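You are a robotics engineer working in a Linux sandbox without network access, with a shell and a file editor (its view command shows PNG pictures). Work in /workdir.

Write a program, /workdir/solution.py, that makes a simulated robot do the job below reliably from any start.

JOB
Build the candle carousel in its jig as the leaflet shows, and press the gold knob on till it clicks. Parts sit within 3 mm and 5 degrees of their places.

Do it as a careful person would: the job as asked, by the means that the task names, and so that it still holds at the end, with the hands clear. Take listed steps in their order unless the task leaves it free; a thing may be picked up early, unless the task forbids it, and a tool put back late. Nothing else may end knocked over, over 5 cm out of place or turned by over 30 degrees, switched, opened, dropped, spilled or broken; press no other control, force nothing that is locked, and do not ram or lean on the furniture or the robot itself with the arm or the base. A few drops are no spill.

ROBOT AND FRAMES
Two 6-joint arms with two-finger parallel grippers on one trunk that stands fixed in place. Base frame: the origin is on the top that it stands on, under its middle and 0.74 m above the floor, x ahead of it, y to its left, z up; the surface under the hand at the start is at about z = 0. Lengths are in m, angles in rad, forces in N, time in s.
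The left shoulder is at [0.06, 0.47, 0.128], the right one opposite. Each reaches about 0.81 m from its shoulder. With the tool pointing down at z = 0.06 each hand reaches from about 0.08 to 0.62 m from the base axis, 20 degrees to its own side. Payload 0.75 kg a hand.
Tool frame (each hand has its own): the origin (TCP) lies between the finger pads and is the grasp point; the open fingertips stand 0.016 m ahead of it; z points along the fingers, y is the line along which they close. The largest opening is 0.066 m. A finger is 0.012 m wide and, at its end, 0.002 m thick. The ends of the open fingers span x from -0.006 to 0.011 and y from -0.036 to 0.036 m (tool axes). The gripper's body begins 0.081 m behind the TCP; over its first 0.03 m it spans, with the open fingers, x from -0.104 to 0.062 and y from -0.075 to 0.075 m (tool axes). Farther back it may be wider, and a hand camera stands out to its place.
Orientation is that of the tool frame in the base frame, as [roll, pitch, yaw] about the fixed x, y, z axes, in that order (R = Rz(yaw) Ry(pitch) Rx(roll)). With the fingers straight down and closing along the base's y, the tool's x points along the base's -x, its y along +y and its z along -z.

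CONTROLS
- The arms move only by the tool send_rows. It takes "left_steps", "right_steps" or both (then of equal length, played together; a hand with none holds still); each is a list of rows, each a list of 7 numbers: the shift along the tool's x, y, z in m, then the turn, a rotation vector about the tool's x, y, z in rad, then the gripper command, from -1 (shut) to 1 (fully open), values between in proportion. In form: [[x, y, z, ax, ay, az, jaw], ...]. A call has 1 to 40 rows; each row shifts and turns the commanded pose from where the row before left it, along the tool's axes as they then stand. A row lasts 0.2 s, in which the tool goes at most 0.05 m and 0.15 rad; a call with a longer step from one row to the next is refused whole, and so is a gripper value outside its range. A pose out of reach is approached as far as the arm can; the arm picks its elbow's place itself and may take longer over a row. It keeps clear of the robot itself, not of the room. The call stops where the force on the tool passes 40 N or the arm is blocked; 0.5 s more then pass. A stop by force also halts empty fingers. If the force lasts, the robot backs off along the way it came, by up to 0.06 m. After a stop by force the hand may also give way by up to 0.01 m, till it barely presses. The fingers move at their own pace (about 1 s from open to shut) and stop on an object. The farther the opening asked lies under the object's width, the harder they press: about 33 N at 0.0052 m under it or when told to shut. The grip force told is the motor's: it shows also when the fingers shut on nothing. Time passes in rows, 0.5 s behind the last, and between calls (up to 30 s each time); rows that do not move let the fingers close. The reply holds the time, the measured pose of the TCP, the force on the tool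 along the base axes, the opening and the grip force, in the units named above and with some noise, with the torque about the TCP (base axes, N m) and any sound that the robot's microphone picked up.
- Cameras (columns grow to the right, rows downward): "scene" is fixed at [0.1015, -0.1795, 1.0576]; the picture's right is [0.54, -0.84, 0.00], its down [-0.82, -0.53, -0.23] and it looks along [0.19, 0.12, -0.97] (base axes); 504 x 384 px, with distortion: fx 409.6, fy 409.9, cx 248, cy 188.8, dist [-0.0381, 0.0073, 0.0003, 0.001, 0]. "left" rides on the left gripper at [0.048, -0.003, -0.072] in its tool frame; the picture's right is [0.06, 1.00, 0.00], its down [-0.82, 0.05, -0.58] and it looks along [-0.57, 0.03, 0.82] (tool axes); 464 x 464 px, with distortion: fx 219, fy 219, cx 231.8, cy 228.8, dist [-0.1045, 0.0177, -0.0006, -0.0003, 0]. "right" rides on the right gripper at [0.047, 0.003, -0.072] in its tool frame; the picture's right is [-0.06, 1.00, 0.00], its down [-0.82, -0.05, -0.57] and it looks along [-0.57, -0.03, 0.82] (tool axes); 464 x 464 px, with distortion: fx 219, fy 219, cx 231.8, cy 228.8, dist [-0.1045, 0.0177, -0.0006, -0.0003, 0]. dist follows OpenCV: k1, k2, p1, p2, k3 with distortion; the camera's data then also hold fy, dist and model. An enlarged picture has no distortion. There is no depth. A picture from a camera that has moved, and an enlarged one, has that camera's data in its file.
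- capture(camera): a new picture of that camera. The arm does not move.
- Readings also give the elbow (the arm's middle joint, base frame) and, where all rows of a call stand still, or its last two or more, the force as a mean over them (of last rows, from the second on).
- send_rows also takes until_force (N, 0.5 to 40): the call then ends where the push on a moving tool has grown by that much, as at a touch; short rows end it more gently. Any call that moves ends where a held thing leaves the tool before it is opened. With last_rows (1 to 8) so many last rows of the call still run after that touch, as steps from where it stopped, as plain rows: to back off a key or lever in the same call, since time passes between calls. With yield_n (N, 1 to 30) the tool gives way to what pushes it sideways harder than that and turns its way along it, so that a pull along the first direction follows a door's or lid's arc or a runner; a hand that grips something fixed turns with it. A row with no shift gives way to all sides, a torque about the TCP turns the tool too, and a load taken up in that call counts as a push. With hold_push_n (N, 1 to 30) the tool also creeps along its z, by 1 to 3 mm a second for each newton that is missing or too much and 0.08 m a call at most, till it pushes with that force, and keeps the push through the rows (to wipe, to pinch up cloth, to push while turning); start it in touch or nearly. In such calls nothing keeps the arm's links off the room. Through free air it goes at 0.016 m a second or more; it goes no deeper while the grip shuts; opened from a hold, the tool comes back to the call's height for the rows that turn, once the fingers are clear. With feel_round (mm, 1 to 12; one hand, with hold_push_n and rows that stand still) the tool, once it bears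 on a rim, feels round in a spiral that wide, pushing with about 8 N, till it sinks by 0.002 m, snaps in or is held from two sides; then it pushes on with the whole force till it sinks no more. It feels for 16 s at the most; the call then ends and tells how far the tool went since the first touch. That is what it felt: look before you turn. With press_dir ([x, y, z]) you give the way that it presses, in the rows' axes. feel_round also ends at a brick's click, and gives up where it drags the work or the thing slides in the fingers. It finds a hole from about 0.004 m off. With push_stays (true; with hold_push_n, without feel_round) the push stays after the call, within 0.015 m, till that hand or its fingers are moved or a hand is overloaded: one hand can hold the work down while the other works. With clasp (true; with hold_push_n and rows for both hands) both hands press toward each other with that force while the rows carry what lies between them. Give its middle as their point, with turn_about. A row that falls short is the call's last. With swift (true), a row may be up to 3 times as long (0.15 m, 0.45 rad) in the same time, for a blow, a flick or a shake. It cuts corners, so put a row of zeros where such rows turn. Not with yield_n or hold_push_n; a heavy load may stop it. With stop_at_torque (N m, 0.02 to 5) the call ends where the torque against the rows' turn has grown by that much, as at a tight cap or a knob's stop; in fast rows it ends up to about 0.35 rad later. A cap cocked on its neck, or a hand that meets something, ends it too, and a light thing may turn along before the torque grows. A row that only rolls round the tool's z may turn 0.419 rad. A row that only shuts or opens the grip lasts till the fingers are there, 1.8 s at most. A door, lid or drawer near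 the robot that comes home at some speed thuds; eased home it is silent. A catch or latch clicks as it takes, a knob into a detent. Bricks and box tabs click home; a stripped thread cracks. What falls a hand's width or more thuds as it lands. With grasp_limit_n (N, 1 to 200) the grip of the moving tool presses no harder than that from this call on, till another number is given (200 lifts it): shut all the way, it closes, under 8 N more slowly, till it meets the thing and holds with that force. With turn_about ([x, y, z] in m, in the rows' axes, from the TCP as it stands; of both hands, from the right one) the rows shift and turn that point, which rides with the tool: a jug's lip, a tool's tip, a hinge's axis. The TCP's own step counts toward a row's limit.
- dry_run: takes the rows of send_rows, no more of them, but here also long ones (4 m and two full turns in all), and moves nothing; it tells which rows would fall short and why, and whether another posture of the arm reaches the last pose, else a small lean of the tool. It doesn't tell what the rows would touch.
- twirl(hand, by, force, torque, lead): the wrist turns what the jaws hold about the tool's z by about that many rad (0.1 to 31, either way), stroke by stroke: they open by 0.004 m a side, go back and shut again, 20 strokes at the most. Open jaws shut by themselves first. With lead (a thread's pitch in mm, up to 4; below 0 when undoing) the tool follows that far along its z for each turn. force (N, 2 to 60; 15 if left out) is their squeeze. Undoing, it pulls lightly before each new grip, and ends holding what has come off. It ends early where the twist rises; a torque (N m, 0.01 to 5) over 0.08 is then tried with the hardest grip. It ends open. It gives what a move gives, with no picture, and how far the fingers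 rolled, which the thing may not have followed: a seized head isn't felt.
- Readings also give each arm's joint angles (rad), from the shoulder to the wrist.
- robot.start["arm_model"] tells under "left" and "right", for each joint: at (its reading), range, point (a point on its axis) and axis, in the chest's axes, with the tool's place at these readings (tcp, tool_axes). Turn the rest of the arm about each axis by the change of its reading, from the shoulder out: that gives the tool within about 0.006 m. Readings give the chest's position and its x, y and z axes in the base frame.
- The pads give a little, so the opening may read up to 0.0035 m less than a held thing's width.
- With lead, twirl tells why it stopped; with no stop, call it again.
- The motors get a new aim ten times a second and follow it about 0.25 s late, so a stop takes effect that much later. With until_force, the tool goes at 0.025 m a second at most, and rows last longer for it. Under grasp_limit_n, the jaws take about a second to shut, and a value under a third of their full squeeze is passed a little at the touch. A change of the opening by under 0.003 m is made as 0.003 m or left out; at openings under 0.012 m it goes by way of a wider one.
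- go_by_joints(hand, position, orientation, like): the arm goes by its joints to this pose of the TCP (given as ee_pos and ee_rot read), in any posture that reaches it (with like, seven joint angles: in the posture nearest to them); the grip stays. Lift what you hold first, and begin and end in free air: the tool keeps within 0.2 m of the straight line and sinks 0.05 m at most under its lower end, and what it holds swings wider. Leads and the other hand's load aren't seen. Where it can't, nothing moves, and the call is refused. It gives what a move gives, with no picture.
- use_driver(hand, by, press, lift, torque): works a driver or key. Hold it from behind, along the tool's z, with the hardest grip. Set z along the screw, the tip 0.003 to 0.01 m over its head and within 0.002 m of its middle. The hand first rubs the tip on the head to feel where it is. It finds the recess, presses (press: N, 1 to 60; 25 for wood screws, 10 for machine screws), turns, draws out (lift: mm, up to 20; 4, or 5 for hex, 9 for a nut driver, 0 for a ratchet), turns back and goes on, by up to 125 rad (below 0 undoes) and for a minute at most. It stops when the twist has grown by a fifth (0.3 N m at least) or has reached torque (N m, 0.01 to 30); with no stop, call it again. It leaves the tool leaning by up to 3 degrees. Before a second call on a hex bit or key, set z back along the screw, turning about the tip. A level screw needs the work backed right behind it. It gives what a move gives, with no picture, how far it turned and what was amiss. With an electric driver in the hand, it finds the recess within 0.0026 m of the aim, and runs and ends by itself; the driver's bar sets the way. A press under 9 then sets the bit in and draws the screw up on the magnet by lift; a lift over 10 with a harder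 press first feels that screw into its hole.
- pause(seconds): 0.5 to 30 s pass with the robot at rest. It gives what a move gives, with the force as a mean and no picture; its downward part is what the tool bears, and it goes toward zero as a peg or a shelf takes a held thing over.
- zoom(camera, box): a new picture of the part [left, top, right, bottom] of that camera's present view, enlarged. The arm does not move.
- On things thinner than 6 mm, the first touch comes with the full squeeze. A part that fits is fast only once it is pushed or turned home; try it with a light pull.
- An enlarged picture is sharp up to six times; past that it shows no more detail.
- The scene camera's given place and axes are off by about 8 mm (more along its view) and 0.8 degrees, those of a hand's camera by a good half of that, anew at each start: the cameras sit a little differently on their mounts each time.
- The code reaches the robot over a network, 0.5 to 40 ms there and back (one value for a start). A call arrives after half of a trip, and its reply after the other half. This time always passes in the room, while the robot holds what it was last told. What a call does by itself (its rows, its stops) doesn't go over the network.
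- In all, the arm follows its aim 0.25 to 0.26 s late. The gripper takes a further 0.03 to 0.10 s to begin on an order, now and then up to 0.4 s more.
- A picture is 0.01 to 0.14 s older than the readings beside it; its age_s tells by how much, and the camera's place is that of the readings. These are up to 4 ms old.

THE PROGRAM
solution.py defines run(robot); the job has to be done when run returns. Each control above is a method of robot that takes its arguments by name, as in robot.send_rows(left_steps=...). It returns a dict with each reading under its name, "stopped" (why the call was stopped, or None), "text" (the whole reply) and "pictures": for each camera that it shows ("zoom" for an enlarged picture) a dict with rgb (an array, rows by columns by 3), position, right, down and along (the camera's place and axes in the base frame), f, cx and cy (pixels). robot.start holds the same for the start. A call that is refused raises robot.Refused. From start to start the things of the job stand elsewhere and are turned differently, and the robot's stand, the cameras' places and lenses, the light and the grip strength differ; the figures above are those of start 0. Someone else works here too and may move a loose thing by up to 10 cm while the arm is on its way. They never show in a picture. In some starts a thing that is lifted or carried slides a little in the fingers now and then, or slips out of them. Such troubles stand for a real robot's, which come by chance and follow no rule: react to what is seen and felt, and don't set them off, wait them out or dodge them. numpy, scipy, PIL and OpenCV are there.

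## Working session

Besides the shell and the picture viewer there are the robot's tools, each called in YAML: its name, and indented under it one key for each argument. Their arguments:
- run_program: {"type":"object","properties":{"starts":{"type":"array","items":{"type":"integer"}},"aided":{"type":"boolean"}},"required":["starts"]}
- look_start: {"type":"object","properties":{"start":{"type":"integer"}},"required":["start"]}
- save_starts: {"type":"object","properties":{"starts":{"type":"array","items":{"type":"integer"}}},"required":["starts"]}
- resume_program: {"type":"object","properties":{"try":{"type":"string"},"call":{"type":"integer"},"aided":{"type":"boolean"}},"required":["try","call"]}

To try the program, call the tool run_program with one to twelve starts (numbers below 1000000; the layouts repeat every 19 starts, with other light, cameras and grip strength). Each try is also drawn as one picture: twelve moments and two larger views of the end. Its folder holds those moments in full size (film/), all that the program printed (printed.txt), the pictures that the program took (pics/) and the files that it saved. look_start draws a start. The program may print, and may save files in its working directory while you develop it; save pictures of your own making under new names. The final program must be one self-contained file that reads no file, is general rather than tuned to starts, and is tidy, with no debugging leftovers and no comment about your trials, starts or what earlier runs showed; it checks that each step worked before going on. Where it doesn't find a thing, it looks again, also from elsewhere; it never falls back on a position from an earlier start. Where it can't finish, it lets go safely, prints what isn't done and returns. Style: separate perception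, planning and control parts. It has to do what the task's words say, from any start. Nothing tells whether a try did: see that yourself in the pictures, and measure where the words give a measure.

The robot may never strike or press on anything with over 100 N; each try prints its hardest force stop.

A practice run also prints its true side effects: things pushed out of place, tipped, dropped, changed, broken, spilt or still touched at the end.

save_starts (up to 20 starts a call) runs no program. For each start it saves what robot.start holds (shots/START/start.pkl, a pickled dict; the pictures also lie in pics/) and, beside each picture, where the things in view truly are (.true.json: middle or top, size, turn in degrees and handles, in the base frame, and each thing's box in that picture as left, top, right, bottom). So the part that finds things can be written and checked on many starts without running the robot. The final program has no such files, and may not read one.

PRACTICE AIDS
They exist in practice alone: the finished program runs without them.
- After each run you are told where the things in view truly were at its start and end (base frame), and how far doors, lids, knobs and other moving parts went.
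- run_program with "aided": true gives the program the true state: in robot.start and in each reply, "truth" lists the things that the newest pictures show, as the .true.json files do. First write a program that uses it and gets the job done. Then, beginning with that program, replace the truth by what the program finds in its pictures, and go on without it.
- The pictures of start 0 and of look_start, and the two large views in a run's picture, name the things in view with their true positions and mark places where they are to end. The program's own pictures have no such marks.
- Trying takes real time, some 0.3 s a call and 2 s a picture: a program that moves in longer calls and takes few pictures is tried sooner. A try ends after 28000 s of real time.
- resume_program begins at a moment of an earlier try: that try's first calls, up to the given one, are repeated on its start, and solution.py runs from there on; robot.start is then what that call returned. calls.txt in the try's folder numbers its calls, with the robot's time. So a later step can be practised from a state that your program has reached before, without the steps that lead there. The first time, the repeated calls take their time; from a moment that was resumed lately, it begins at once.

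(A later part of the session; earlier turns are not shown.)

```bash
cd /workdir; cat src/j_fit.py src/k_job.py; for f in dbg.py x3.py sim.py build.py ed.py lg.sh fm.py; do echo "#### $f"; cat dev/$f; done
```

```text
# ======================================================================================
# Assembly: taking one part to its seat
# ======================================================================================

IN_HAND = doubt(4, (0.6, 3, 0.6))    # in the tool's axes: a held part can turn only about the pads
SET_DOWN = doubt(3, (3, 3, 5))
SEATED = {TURNTABLE: doubt((0.4, 0.4, 0.3), (0.3, 0.3, 5)), PILLAR: doubt(0.3, 0.15)}
SLIDES = [(drop, angle) for drop in np.arange(-4, 27) * MM for angle in np.arange(-12, 13, 2) * DEG]
RUN_UP = 14 * MM
SEEN = 0.35    # the least support of a part that counts as seen


def squared(kind, in_hand):
    """A part's pose in the tool frame, turned so that its sides lie flat against the pads."""
    across = in_hand[1, :3]
    flat = unit(across * ((0, 1, 0) if kind is BAR else (1, 1, 0)))
    rot = in_hand[:3, :3] @ swing(flat, across)
    return frame(rot, PAD - rot @ apply(inverse(in_hand), PAD))


class Fitter:
    """Picks parts up and sets them into their seats, checking each move by eye."""

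    def __init__(self, bench):
        self.bench = bench
        self.planner = Planner(bench, least_gap=MM, least_slack=-0.1)

    def make(self, move):
        self.pick(move.hand, move.part, move.tool)
        self.place(move.hand, move.seat)

    def inspect(self, hand, part, reach):
        """Fits a loose part, which may be off by the reach, in the hand's pictures."""
        bench, kind, lens, before = self.bench, part.kind, hand.lens(), part.pose
        views = [bench.view(hand, lens), bench.view(hand, lens, apply(before, kind.centre), kind.size + reach)]
        part.pose = best_place(views[1], kind, [before], [t for t in bench.things if t is not part], reach)[0]
        doubts = {part: resting_doubt(part)}
        fit(views[:1], bench.things, doubts, (6, 4), expected={part: before})
        fit(views, bench.things, doubts, (6, 4, 3, 2), expected={part: before})
        if part.support < SEEN or norm(apply(part.pose, kind.centre) - apply(before, kind.centre)) > reach:
            part.pose = before
            raise Trouble(f"the {kind.name} isn't where it was")

    def pick(self, hand, part, tool):
        """Grips a loose part and lifts it. The first look is from above its top, as it may have been moved."""
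        bench, kind, planned = self.bench, part.kind, part.pose

        def goal():
            return part.aligned(planned) @ inverse(planned) @ tool

        hand.asked_opening = min(kind.width + 2 * ENTRY_SLACK, FULL_OPENING)
        rise = max(kind.height + 25 * MM - backed(tool, APPROACH)[2, 3], 25 * MM)
        bench.go(hand, hand.arm.joints(raised(backed(tool, APPROACH), rise)))
        self.inspect(hand, part, 10 * MM)
        hand.line(backed(goal(), APPROACH))
        approach = Approach(hand, goal(), -RUN_UP * tool[:3, 2])
        self.inspect(hand, part, 6 * MM)
        for _ in range(2):
            approach.run(backed(goal(), 18 * MM))
        self.inspect(hand, part, 4 * MM)
        for _ in range(4):
            arrived = approach.run(goal())
            miss = np.abs(apply(inverse(goal()) @ hand.tool, PAD) - PAD)
            if not arrived or (miss < np.array([1.5, 1.0, 1.5]) * MM).all():
                break
        print("reached", twist_between(goal(), hand.tool) / doubt(1, 1))
        if norm(miss) > 4 * MM:
            raise Trouble(f"the fingers don't get round the {kind.name}")
        hand.relax()
        hand.grip(0.0)
        print("gripped", kind.name, hand.side, hand.opening)
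        if not kind.least_width - 3.5 * MM < hand.opening < kind.width + 1.5 * MM:
            raise Trouble(f"the grip on the {kind.name} is wrong")
        hand.held, hand.in_hand = part, inverse(hand.tool) @ part.pose
        self.lift(hand)
        self.watch(hand)

    def lift(self, hand):
        """Raises the held part straight up till it is clear of what it stood in or on."""
        room, heights = self.bench.room(hand, other_arm=False), lift_of(hand.held.kind) + np.arange(6) * 8 * MM
        joints = hand.arm.joints(np.array([raised(hand.tool, height) for height in heights]))
        clear = np.minimum(room.gaps(joints)[:, 0], 6 * MM) - (slack(joints) < -0.1)
        hand.line(raised(hand.tool, heights[clear.argmax()]), 8 * MM)

    def views_of(self, part, hands):
        """Whole pictures from the hands, and enlarged ones of the part's feet."""
        bench, kind = self.bench, part.kind
        lenses = {hand: hand.lens() for hand in hands if hand}
        wide = [bench.view(hand, lens) for hand, lens in lenses.items()]
        sights = [(foot + 5 * MM * UP, min(kind.radius, 0.02 if kind is BAR else 0.03) + 0.02) for foot in kind.feet]
        close = []
        for hand, lens in lenses.items():
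            whole = [(kind.centre, kind.size)] if kind.height > 0.05 and hand is not hands[0] else []
            close += [bench.view(hand, lens, apply(part.pose, point), radius) for point, radius in sights + whole]
        return wide, close

    def observe(self, part, hands, seat, doubts, expected, guesses):
        """Fits a part in the hands' pictures, starting from the likeliest of the guesses. At a
        seat, the cameras' places and what carries the seat are fitted along with it."""
        bench = self.bench
        wide, close = self.views_of(part, hands)
        doubts, expected, anchors = {part: doubts}, {part: expected}, []
        if seat and not isinstance(seat, Spot):
            anchors = [bench.base]
            for view in wide:
                doubts[view.lens], expected[view.lens] = LENS_DOUBT, view.lens.pose
            for carrier in bench.seated(TURNTABLE) + bench.seated(PILLAR):
                if carrier in seat.carriers or (part.kind is BAR and carrier.kind is TURNTABLE):
                    doubts[carrier] = SEATED[carrier.kind]
                    expected[carrier] = carrier.seat.pose_for(carrier.kind, carrier.pose)
        scores = likelihoods(wide, part, guesses, bench.things, 2.0)
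        steps = norm(apply(guesses, part.kind.centre) - apply(part.pose, part.kind.centre))
        near = steps + 0.05 * norm(twist_between(part.pose, guesses)[:, 3:]) < 3.5 * MM
        if scores.max() > scores[near].max() + 0.06:
            print("slid", twist_between(part.pose, guesses[scores.argmax()]) / doubt(1, 1), scores.max(), scores[near].max())
            expected[part] = guesses[scores.argmax()] @ inverse(part.pose) @ expected[part]
            part.pose = guesses[scores.argmax()]
        fit(wide, bench.things, doubts, (10, 6, 4), anchors, expected)
        fit(wide + close, bench.things, doubts, (6, 4, 3, 2), anchors, expected)
        bench.reseat()
        if seat:
            print("watch", apply(inverse(seat.pose), part.point(0)) / MM, "lean", part.pose[:2, 2] / DEG, np.array(seat.offset(part)) / MM, f"{part.support:.2f}",
                  hands[0].link.reply[hands[0].side + "_ft_force"], hands[0].opening)

    def watch(self, hand, seat=None, helper=None):
        """Finds how the held part sits in the fingers, where it may have slid or turned."""
        part, tool = hand.held, hand.tool
        if hand.empty:
            raise Trouble(f"the {part.kind.name} has slipped out")
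        part.pose, pad = tool @ hand.in_hand, apply(tool, PAD)
        guesses = [frame(turn(angle * tool[:3, 1]), pad - drop * UP) @ shifted(part.pose, -pad) for drop, angle in SLIDES]
        self.observe(part, [hand, helper], seat, firmness(IN_HAND, tool[:3, :3]),
                     tool @ squared(part.kind, hand.in_hand), np.array(guesses))
        if part.support > SEEN:
            hand.in_hand = inverse(tool) @ part.pose

    def post_helper(self, hand, seat):
        """Puts the other hand where its camera sees the seat's mouth from the side; None if it can't."""
        bench, helper, kind = self.bench, self.bench.other(hand), hand.held.kind
        target = apply(seat.pose, seat.gates[-1, 0] * UP)
        own = unit((hand.arm.lens(hand.joints)[:3, 3] - target)[:2])
        around = np.array([(9, 0, 5), (-9, 0, 5), (0, 9, 5), (0, -9, 5), (0, 0, 25), (0, 0, 45)]) * MM
        points = target + ((kind.feet @ seat.pose[:3, :3].T)[:, None] + around).reshape(-1, 3)
        scene = [thing for thing in bench.things if thing is not hand.held] + hand.bodies()

        def merit(joints):
            eyes = helper.arm.lens(joints)[:, :3, 3]
            across = np.abs(unit((eyes - target)[:, :2]) @ (own[1], -own[0]))
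            return (3 * bench.visibility(helper, joints, points, scene) + across - 5 * norm(eyes - target)
                    - unit(eyes - target)[:, 2] - 0.15 * norm((joints - helper.joints) * LEVERS))

        helper.asked_opening = FULL_OPENING
        for joints in bench.viewpoints(helper, target, (0.14, 0.4), (8, 45), merit, gap=0.04)[:3]:
            corners = bench.route(helper, joints)
            if corners is not None:
                helper.travel(corners)
                return helper
        return None

    def holding(self, hand, seat, height):
        """The tool pose that holds the part upright at a height over its seat."""
        return seat.pose_for(hand.held.kind, hand.tool @ hand.in_hand, height) @ inverse(hand.in_hand)

    def place(self, hand, seat):
        """Carries the held part to its seat, lowers it in, lets go and checks that it sits."""
        bench, part, kind = self.bench, hand.held, hand.held.kind
        merit, tool = self.planner.placing(self.planner.room(hand, kind, EXIT_SLACK), kind, seat, inverse(hand.in_hand))
        if merit == -np.inf:
            raise Trouble(f"the {kind.name} can't be seated with this grip")
        bench.go(hand, hand.arm.joints(raised(tool, seat.mouth + HOVER)))
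        part.pose = hand.tool @ hand.in_hand
        helper = None if isinstance(seat, Spot) else self.post_helper(hand, seat)
        self.watch(hand, seat, helper)
        self.lower(hand, seat, helper)
        self.release(hand)
        guesses = np.array([raised(part.pose, height) for height in np.arange(-3, 15) * MM])
        self.observe(part, [hand, helper], seat, SET_DOWN, part.pose, guesses)
        if part.support < SEEN or not (isinstance(seat, Spot) or seat.holds(part)):
            raise Trouble(f"the {kind.name} doesn't sit right")
        if isinstance(seat, Spot):
            part.pose = frame(swing(part.pose[:3, 2], UP) @ part.pose[:3, :3], part.pose[:3, 3] * (1, 1, 0))
        else:
            part.pose, part.seat = seat.pose_for(kind, part.pose), seat

    def release(self, hand):
        hand.relax()
        hand.grip(hand.held.kind.width + 2 * EXIT_SLACK)
        hand.held = None
        hand.line(backed(hand.tool, APPROACH), 8 * MM)

    def lower(self, hand, seat, helper):
        """Lines the part up just above each gate, lowers it through and pushes it home. What is
        done next depends on where the part is seen to be."""
        part, lined, stuck, misses = hand.held, None, False, 0
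        approach = Approach(hand, self.holding(hand, seat, seat.mouth), RUN_UP * UP)
        while misses < 10:
            beside, height = seat.offset(part)
            ahead = [gate for gate in seat.gates if height > gate[0] - 1.5 * MM or beside > 4 * MM]
            if not ahead and not stuck:
                if self.push_home(hand, seat, helper, approach):
                    return
                stuck, misses = True, misses + 2
                continue
            gate, play = ahead[0] if ahead else seat.gates[-1]
            above = self.holding(hand, seat, gate + 3 * MM)
            if lined == gate and beside < play * (1 + misses / 4):
                print("enter", gate / MM)
                approach.go_on(self.holding(hand, seat, max(gate - 4 * MM, 0)))
                lined, misses = None, misses + (gate == seat.gates[-1, 0])
            elif approach.runs and lined is None and height > gate + 1.5 * MM and gate < seat.mouth:
                approach.go_on(above)
                lined = gate
            else:
                approach.settle(above, apply(hand.in_hand, part.kind.feet), 0.7 * play)
                lined, stuck, misses = gate, False, misses + (lined == gate)
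            self.watch(hand, seat, helper)
        raise Trouble(f"the {part.kind.name} doesn't go in")

    def push_home(self, hand, seat, helper, approach):
        """Lowers the part the rest of the way, and tells whether it got there. The knob is
        pressed till it clicks."""
        part = hand.held
        pressed = part.kind is KNOB and not isinstance(seat, Spot)
        hand.heard = ""
        for force in (3, 7, 11, 15, 19, 23, 27) if pressed else (1, 3, 5):
            approach.go_on(self.holding(hand, seat, 0.0), push=force)
            self.watch(hand, seat, helper)
            print("pushed", force, [line for line in hand.heard.split("\n") if "lick" in line or "ound" in line])
            if "click" in hand.heard if pressed else seat.offset(part)[1] < 1.5 * MM:
                return True
        return False
# ======================================================================================
# Assembly: the whole job
# ======================================================================================

class Job:
    def __init__(self, robot):
        self.bench = Bench(robot)
        self.scout, self.fitter = Scout(self.bench), Fitter(self.bench)

    def next_step(self):
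        """The first kind of part that has empty seats, and those seats; or None."""
        for kind, seats in leaflet_steps(self.bench):
            taken = [part.seat.pose[:3, 3] for part in self.bench.seated(kind)]
            empty = [seat for seat in seats if all(norm(seat.pose[:3, 3] - place) > 0.01 for place in taken)]
            if empty:
                return kind, empty
        return None

    def build(self):
        bench, planner = self.bench, Planner(self.bench)
        bench.wake()
        bench.calibrate()
        self.scout.survey()
        to_judge = [KNOB, FAN, BAR]
        while step := self.next_step():
            try:
                move = planner.move_aside(to_judge.pop(0)) if to_judge else planner.move(bench.loose(step[0]), step[1])
                if move:
                    print("=====", move.part.kind.name, move.hand.side, 180 - lean_of(move.tool) / DEG, (move.tool[2, 3] - move.part.pose[2, 3]) / MM, type(move.seat).__name__, bench.link.reply["t"])
                    self.fitter.make(move)
            except Trouble as trouble:
                print("!!!!!", trouble)
                if "where it was" not in str(trouble):
                    raise
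                self.scout.find_again(move.part)
        for hand in bench.hands:
            bench.park(hand)
#### dbg.py
# ---- development hooks
import pickle, time, sys
np.set_printoptions(precision=2, suppress=True, linewidth=200)
_fit, _N, FITS = fit, [0], []
def _overlay(view, traces):
    im = view.rgb.astype(np.uint8)[..., ::-1].copy()
    for t in traces:
        if t.view is view:
            t.update(); ok = t.met() & (t.weight > .1)
            for p, o in zip(t.pixels, ok):
                cv2.circle(im, tuple(int(x) for x in p * 16), 12, (255, 120, 0) if o else (255, 0, 255), -1, cv2.LINE_AA, 4)
    return im
def fit(views, scene, doubts, reaches, anchors=(), expected=None):
    before = {b: b.pose for b in doubts}
    traces = _fit(views, scene, doubts, reaches, anchors, expected)
    if reaches[-1] <= 2:
        _N[0] += 1
        name = lambda b: b.kind.name if hasattr(b, "kind") else "fingers" if b.solids else "lens"
        print(f"  fit {_N[0]} {sys._getframe(1).f_code.co_name}:", "; ".join(
            f"{name(b)} {b.support:.2f}" + (f" {twist_between((expected or before).get(b, before[b]), b.pose) / doubt(1, 1)}" if b in doubts else "") for b in [*doubts, *anchors]))
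        cv2.imwrite(f"fit{_N[0]:03d}.jpg", np.hstack([cv2.resize(_overlay(v, traces), (464, 464)) for v in views]), [1, 88])
        FITS.append(dict(n=_N[0], views=[dict(pic=v.pic, lens=id(v.lens), pose=v.lens.pose, riders=[(r.solids is PALM, len(r.solids), r.solids[0].corners[0, 1], r.pose) for r in v.riders]) for v in views],
                         scene=[(name(b), b.pose, b in doubts, b in anchors) for b in scene]))
    return traces
_vinit = View.__init__
def _vi(self, picture, lens, riders=()):
    _vinit(self, picture, lens, riders); self.pic = picture
View.__init__ = _vi
SENDS=[]
_send=Hand.send
def _s(self,commands,**o):
    q0,c0,t0=self.joints,self.command,self.link.reply["t"]
    try: _send(self,commands,**o)
    finally: SENDS.append(dict(side=self.side,q0=q0,c0=c0,t0=t0,cmds=np.array(commands),c=self.command,q=self.joints,t=self.link.reply["t"],by=sys._getframe(1).f_code.co_name,held=self.held and self.held.kind.name,learnt=self.learnt.copy(),f=self.link.reply[self.side+"_ft_force"]))
Hand.send=_s
def save():
    pickle.dump(SENDS, open("sends.pkl", "wb"))
    pickle.dump(FITS, open("fits.pkl", "wb"))
NAMES = {"spindle turntable": (TURNTABLE, 30), "snowman figure": (SNOWMAN, 0), "taper candle": (CANDLE, 0), "turned pillar": (PILLAR, 0),
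         "bridge bar": (BAR, 0), "fan wheel": (FAN, 0), "spindle knob": (KNOB, 0)}
import builtins
_log = open("log.txt", "w", buffering=1)
def print(*a, **k): builtins.print(*a, **k, file=_log)
def truth_parts(bench, truth):
    for t in truth:
        if t["name"] in NAMES:
            kind, dy = NAMES[t["name"]]
            p = Part(kind, standing(*t["centre"][:2], t["foot_top_z"][0], (t["yaw"] + dy) * DEG))
            p.pose=shifted(p.pose,bench.base.point(0)-(.33,round((bench.base.point(0)[1]-.02)/.05)*.05+.02,0))
            if not any(o.kind is kind and norm(o.point(0) - p.point(0)) < .012 for o in bench.things):
                bench.things.append(p)
                if kind in (CANDLE, PILLAR): bench.things.append(Part(RACK, standing(*p.pose[:2,3], 0, 90 * DEG)))
    bench.surveyed = True
def truth_of(reply):
    t = reply["truth"]
    return t["things"] if isinstance(t, dict) else t
#### x3.py
def _tiles(b):
    D=[]
    def keep(cam,pic,pose): D.append(dict(cam=cam,pic=pic,pose=pose,joints=[h.joints for h in b.hands]))
    pic=b.link.picture("scene"); keep("scene",pic,lens_in(pic)); wide=View(pic,Body([],lens_in(pic)))
    for c in [b.base.point(0)]+[np.array([x,y,.02]) for x in (.12,.32,.52) for y in np.arange(-.5,.51,.2)]:
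        px,d=wide.project(c); half=.16/d*wide.focal[0]*wide.size/wide.size[1]
        if wide.inside(px,-30):
            px=np.clip(px,half,wide.size-half-1); p=b.link.picture("scene",[int(v) for v in np.r_[px-half,px+half]]); keep("scene",p,lens_in(p))
    for h,sg in zip(b.hands,(1,-1)):
        for tgt in ((.2,.3*sg,0),(.48,.3*sg,0),(.3,0,0)):
            tgt=np.array(tgt)
            J=b.viewpoints(h,tgt,(.33,.45),(40,80),lambda j:-2*norm(h.arm.lens(j)[:,:2,3]-tgt[:2])-.3*norm((j-h.joints)*LEVERS))
            b.go(h,J[0]); L=h.lens(); keep(h.side,h.view(L).pic,L.pose); keep(h.side,h.view(L,tgt,.16).pic,L.pose)
        b.park(h)
    pickle.dump(dict(D=D,base=b.base.pose,arms=[(h.arm.errors,h.arm.given_mount) for h in b.hands],things=[(t.kind.name,t.pose) for t in b.things]),open("survey.pkl","wb"))
def _survey(s):
    b=s.bench; n=len(b.things)
    for cam in ("scene","left","right"): truth_parts(b,truth_of(b.link.call("capture",camera=cam)))
    b.surveyed=False; _tiles(b); b.surveyed=True
    b.things.append(Part(LEAFLET,standing(.65,b.base.pose[1,3]-.02)))
def _again(s,part):
    b=s.bench; b.things.remove(part)
    for h in b.hands: b.park(h)
    truth_parts(b,[t for t in truth_of(b.link.call("capture",camera="scene")) if NAMES.get(t["name"],[0])[0] is part.kind])
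Scout.survey,Scout.find_again=_survey,_again
def run(robot):
    j=Job(robot)
    try: j.build(); print("DONE")
    except Exception as e:
        import traceback; print(traceback.format_exc()[-700:])
    finally: save()
#### sim.py
"""offline kinematic harness: python3 sim.py layouts..."""
from tools import *
import traceback
g=load(); globals().update(g)
LAY=pickle.load(open('/workdir/dev/layouts.pkl','rb'))
YB={0:-.13,11:-.13,18:-.13,4:-.18,15:-.18,7:-.08,13:-.08,2:-.03,6:-.03,12:-.03}
NAMES={"spindle turntable":(TURNTABLE,30),"snowman figure":(SNOWMAN,0),"taper candle":(CANDLE,0),"turned pillar":(PILLAR,0),"bridge bar":(BAR,0),"fan wheel":(FAN,0),"spindle knob":(KNOB,0)}
class Fake:
    class Refused(Exception): pass
    def __init__(s,n):
        s.start=pickle.load(open(f'/workdir/shots/{n}/start.pkl','rb')); s.P={k:pose_in(s.start,k) for k in SHOULDERS}; s.w={k:.066 for k in SHOULDERS}; s.t=0; s.wmin={k:0 for k in SHOULDERS}
    def reply(s):
        r={'stopped':None,'text':'click','t':s.t}
        for k,P in s.P.items(): r.update({k+'_ee_pos':P[:3,3],k+'_ee_rot':Rotation.from_matrix(P[:3,:3]).as_euler('xyz'),k+'_grip_width':s.w[k],k+'_ft_force':[0,0,0],k+'_joint angles':[0]*7})
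        return r
    def send_rows(s,left_steps=(),right_steps=(),**o):
        for k,rows in(('left',left_steps),('right',right_steps)):
            for r in rows:
                if norm(r[:3])>.05 or norm(r[3:6])>.15: raise s.Refused(f'row {r}')
                s.P[k]=s.P[k]@frame(turn(r[3:6]),r[:3]); s.w[k]=max((r[6]+1)*.033,s.wmin[k]); s.t+=.2
        s.t+=.5; return s.reply()
    def go_by_joints(s,hand,position,orientation,**o):
        s.P[hand]=frame(Rotation.from_euler('xyz',orientation).as_matrix(),position); return s.reply()
Hand.play=lambda s,j,w:np.zeros(np.shape(j))
def setup(n,seed=0):
    rng=np.random.default_rng(seed*100+n); robot=Fake(n); b=Bench(robot); yb=YB.get(n,.02)
    for h in b.hands: h.arm.assume(rng.normal(0,1,18)*Arm.DOUBT*.7)
    b.wake(); b.base=Part(BASE,standing(.33,yb,0,BASE_YAW)); b.things=[b.base]
    for t in LAY[n]:
        if t['name'] in NAMES:
            kind,dy=NAMES[t['name']]; b.things.append(Part(kind,standing(*t['centre'][:2],t['foot_top_z'][0],(t['yaw']+dy)*DEG)))
            if kind in(CANDLE,PILLAR): b.things.append(Part(RACK,standing(*t['centre'][:2],0,90*DEG)))
    if len(b.all(SNOWMAN))<3: b.things.append(Part(SNOWMAN,standing(.14,-.06)))
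    lf=[t for t in LAY[n] if 'leaflet' in t['name']]
    b.things.append(Part(LEAFLET,standing(*(lf[0]['centre'][:2] if lf else(.679,yb)),0,0)))
    if seed:
        for p in b.things:
            if p.kind in(TURNTABLE,SNOWMAN,BAR,FAN,KNOB) and rng.random()<.5:
                for _ in range(50):
                    q=standing(*(p.point(0)[:2]+rng.uniform(-.07,.07,2)),0,yaw_of(p.pose)+rng.normal(0,.3))
                    if q[0,3]>.08 and gaps(Bulk(post(p.kind.radius/MM*.85,0,30)),q[None],Bulk.of([(o.kind.bulk,o.pose) for o in b.things if o is not p]+[(POLE,frame())]+[(TURRET,h.arm.root) for h in b.hands]))[0,0]>.02: p.pose=q; break
    b.surveyed=True
    return robot,b
BASE_YAW=0.
g['print']=lambda *a,**k:None
def _inspect(s,hand,part,reach): part.support=1
def _observe(s,part,*a): part.support=1
Fitter.inspect=_inspect; Fitter.observe=_observe
_r=Room.route; ST=[]
def _route(s,a,b):
    t=time.time(); r=_r(s,a,b); ST.append((time.time()-t,0 if r is None else len(r))); return r
Room.route=_route
def trial(n,seed):
    ST.clear()
    robot,b=setup(n,seed); f=Fitter(b); pl=Planner(b); out=[]; t0=time.time()
    ph=f.post_helper
    def post(hand,seat):
        r=ph(hand,seat)
        if r is None: out.append('nohelp')
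        return r
    f.post_helper=post
    try:
        for kind in (KNOB,FAN,BAR):
            m=pl.move_aside(kind)
            if m:
                robot.wmin[m.hand.side]=kind.width-.001; out.append(kind.name[:2]+m.hand.side[0].upper()+'>')
                f.pick(m.hand,m.part,m.tool); f.place(m.hand,m.seat)
        for kind,seats in leaflet_steps(b):
            while seats:
                m=pl.move(b.loose(kind),seats); robot.wmin[m.hand.side]=kind.width-.001
                out.append(kind.name[:2]+m.hand.side[0].upper()+('*' if isinstance(m.seat,Spot) else ''))
                f.pick(m.hand,m.part,m.tool); f.place(m.hand,m.seat)
                if m.seat in seats: seats.remove(m.seat)
                if len(out)>40: raise Trouble('loop')
    except Trouble as e: out.append('FAIL '+str(e)+' @'+'/'.join(x.name for x in traceback.extract_tb(e.__traceback__)[1:]))
    out=[o for o in out if len(o)>3]
    print(n,seed,f'{time.time()-t0:.0f}s {robot.t:.0f}s r{np.sum(ST,0)[0]:.0f}/{np.max(ST,0)[0]:.0f}s c{np.mean(ST,0)[1]:.1f}/{np.max(ST,0)[1]:.0f}',' '.join(out),flush=True)
if __name__=='__main__':
    for a in sys.argv[1:]: trial(*map(int,(a+':0').split(':')[:2]))
#### build.py
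import glob,sys
s=''
for f in sorted(glob.glob('/workdir/src/*.py')): s+=open(f).read().rstrip('\n')+'\n\n\n'
for h in sys.argv[1:]: s+=open(f'/workdir/dev/{h}.py').read()+'\n\n'
open('/workdir/solution.py','w').write(s.rstrip('\n')+'\n')
print(s.count('\n'),'lines')
#### ed.py
def sub(f,a,b,n=1):
    f='/workdir/src/'+f; s=open(f).read(); assert s.count(a)==n,(f,a,s.count(a)); open(f,'w').write(s.replace(a,b))
def between(f,a,b,new):
    f='/workdir/src/'+f; s=open(f).read(); assert s.count(a)==1,(f,a,s.count(a)); i=s.index(a); j=s.index(b,i) if b else len(s); open(f,'w').write(s[:i]+new+s[j:])
#### lg.sh
sed -n '/=====/,$p' /workdir/runs/$1/log.txt | grep -v "^  fit" | grep -v "^   run" | sed 's/sd \[[^]]*\]//' | cut -c1-130
#### fm.py
import sys,cv2,numpy as np
run=sys.argv[1]; ims=[cv2.imread(f'/workdir/runs/{run}/fit{int(n):03d}.jpg') for n in sys.argv[2:]]
W=max(i.shape[1] for i in ims)
cv2.imwrite('/workdir/out/m.png',np.vstack([np.pad(i,((0,0),(0,W-i.shape[1]),(0,0))) for i in ims]))
```

```bash
cd /workdir/dev; cat tools.py; python3 - <<'E'
s=open('sim.py').read()
s=s.replace("BASE_YAW=0.\n","BASE_YAW=0.\nCOMPLIANCE[:]=0\n")
open('sim.py','w').write(s)
E
timeout 500 python3 sim.py 0 2 4
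```

```text
import pickle,sys,os,glob,time,json
G={}
def load(*names):
    fs=sorted(glob.glob('/workdir/src/*.py'))
    for f in fs:
        if not names or os.path.basename(f)[0] in names: exec(compile(open(f).read(),f,'exec'),G)
    return G
import numpy as np,cv2
np.set_printoptions(precision=2,suppress=True,linewidth=200)
def camT(p):
    M=np.eye(4);R=np.c_[p['right'],p['down'],p['along']];u,_,v=np.linalg.svd(R);M[:3,:3]=u@v;M[:3,3]=p['position'];return M
def overlay(view,traces,sc=2,found=True):
    im=cv2.resize(view.rgb.astype(np.uint8)[...,::-1],None,fx=sc,fy=sc,interpolation=cv2.INTER_CUBIC).copy()
    for t in traces:
        if t.view is not view: continue
        t.update()
        ok=(np.abs(t.misses()[0])<1.2)&(t.weight>.1) if hasattr(t,'found') and found else np.ones(len(t.pixels),bool)
        for p,o,pl in zip(t.pixels,ok,t.plain):
            cv2.circle(im,tuple(int(x) for x in ((p+.5)*sc-.5)*16),int(16*max(1,sc*.6)),((255,255,0) if pl else (255,0,0)) if o else (255,0,255),-1,cv2.LINE_AA,4)
    return im
def mont(ims,cols,out='/workdir/out/m.png'):
    H=max(i.shape[0] for i in ims);W=max(i.shape[1] for i in ims)
    ims=[np.pad(i,((0,H-i.shape[0]),(0,W-i.shape[1]),(0,0))) for i in ims]
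    while len(ims)%cols: ims.append(ims[0]*0)
    cv2.imwrite(out,np.vstack([np.hstack(ims[r:r+cols]) for r in range(0,len(ims),cols)]))
def logpics(run):
    return [e for e in pickle.load(open(f'/workdir/runs/{run}/log.pkl','rb')) if e['tag']=='pic']
def runpic(run,n):
    f=glob.glob(f'/workdir/runs/{run}/pics/{n}*.png')[0]
    p={k:(np.array(v) if isinstance(v,list) else v) for k,v in json.load(open(f[:-4]+'.json')).items()}
    p['rgb']=cv2.imread(f)[...,::-1].copy();return p
def adjust(groups,make,P,keys,reaches=(4,3,2,2,2),sig=1.0):
    """groups: list of (views,scene,[bodies using the shape]); refines P[keys] jointly with poses"""
    from scipy.spatial import cKDTree
    g=G
    for reach in reaches:
        A=np.eye(len(keys))/sig**2;b=np.zeros(len(keys))
        sol=make(P); per=[make({**P,k:P[k]+1e-3}) for k in keys]
        for views,scene,bodies in groups:
            for bd in bodies: bd.solids=sol
            trs=g['fit'](views,scene,(reach,))
            free=list({id(v.lens):v.lens for v in views}.values())+list(scene); free=[f for f in free if f.doubt is not None]
            n=6*len(free); H=np.zeros((n+len(keys),)*2); h=np.zeros(n+len(keys))
            for i,f in enumerate(free): H[6*i:6*i+6,6*i:6*i+6]=np.diag(f.doubt**-2.)
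            for t in trs:
                miss,slope,pts=t.misses(); w=t.weight/(1+(miss/(reach/2.5))**2)**2
                J=np.zeros((len(miss),len(h)))
                for f,sg in((t.body,1),(t.view.lens,-1)):
                    if f in free: i=free.index(f);J[:,6*i:6*i+6]=sg*np.c_[slope,np.cross(pts-f.pose[:3,3],slope)]
                if t.body in bodies:
                    eye=g['apply'](g['inverse'](t.body.pose),t.view.eye); sp=5*max(np.linalg.norm(eye),.08)/t.view.focal[0]
                    E=lambda S:np.vstack([s.edges(eye,sp)[0] for s in S if s.traced])
                    p0=E(sol); p0=p0[cKDTree(p0).query(t.points)[1]]
                    for j,S in enumerate(per):
                        p1=E(S); d=p1[cKDTree(p1).query(p0)[1]]-p0; d[np.linalg.norm(d,axis=1)>2e-5]=0
                        J[:,n+j]=((d@t.body.pose[:3,:3].T)*slope).sum(1)/1e-3
                H+=J.T@(J*w[:,None]);h+=J.T@(w*miss)
            K=np.linalg.solve(H[:n,:n],H[:n,n:]).T
            A+=H[n:,n:]-K@H[:n,n:]; b+=h[n:]-K@h[:n]
        d=np.linalg.solve(A,b)
        for k,x in zip(keys,d): P[k]+=x
    sd=np.sqrt(np.diag(np.linalg.inv(A)))
    print(' '.join(f'{k}={P[k]:.2f}({s:.2f})' for k,s in zip(keys,sd)))
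    for views,scene,bodies in groups:
        for bd in bodies: bd.solids=make(P)
COL=[(200,0,0),(0,140,0),(0,0,220),(0,160,200),(180,0,180),(120,120,120),(0,0,0),(200,200,0)]
def plot(series,w=500,h=260,title='',dots=False,lim=None):
    im=np.full((h,w,3),255,np.uint8)
    X=np.concatenate([np.asarray(s[0],float) for s in series]);Y=np.concatenate([np.asarray(s[1],float) for s in series])
    x0,x1,y0,y1=lim or (X.min(),X.max(),Y.min(),Y.max())
    f=lambda x,y:np.c_[35+(np.asarray(x)-x0)/(x1-x0+1e-12)*(w-45),h-18-(np.asarray(y)-y0)/(y1-y0+1e-12)*(h-35)].astype(np.int32)
    for ax,(a,b) in enumerate(((x0,x1),(y0,y1))):
        st=10**np.floor(np.log10((b-a)/3+1e-12)); st*=[1,2,5,10][np.searchsorted([1,2,5,10],(b-a)/9/st)]
        for t in np.arange(np.ceil(a/st),b/st+1e-9)*st:
            p=f([t,t],[y0,y1]) if ax==0 else f([x0,x1],[t,t]); cv2.line(im,tuple(map(int,p[0])),tuple(map(int,p[1])),(225,225,225))
            cv2.putText(im,f'{t:g}',(int(p[0][0])-8,h-4) if ax==0 else (2,int(p[0][1])+4),0,.35,(0,0,0))
    for i,s in enumerate(series):
        if dots:
            for p in f(*s[:2]): cv2.circle(im,tuple(map(int,p)),2,COL[i%8],-1)
        else: cv2.polylines(im,[f(*s[:2])],False,COL[i%8],1,cv2.LINE_AA)
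    cv2.putText(im,title,(40,12),0,.45,(0,0,0)); return im
0 0 12s 582s r4/2s c3.2/6 baL*
2 0 7s 512s r2/0s c3.2/6 
4 0 7s 547s r2/0s c3.2/5 
```

```bash
cd /workdir; python3 dev/build.py dbg x3
```

```text
2012 lines
```

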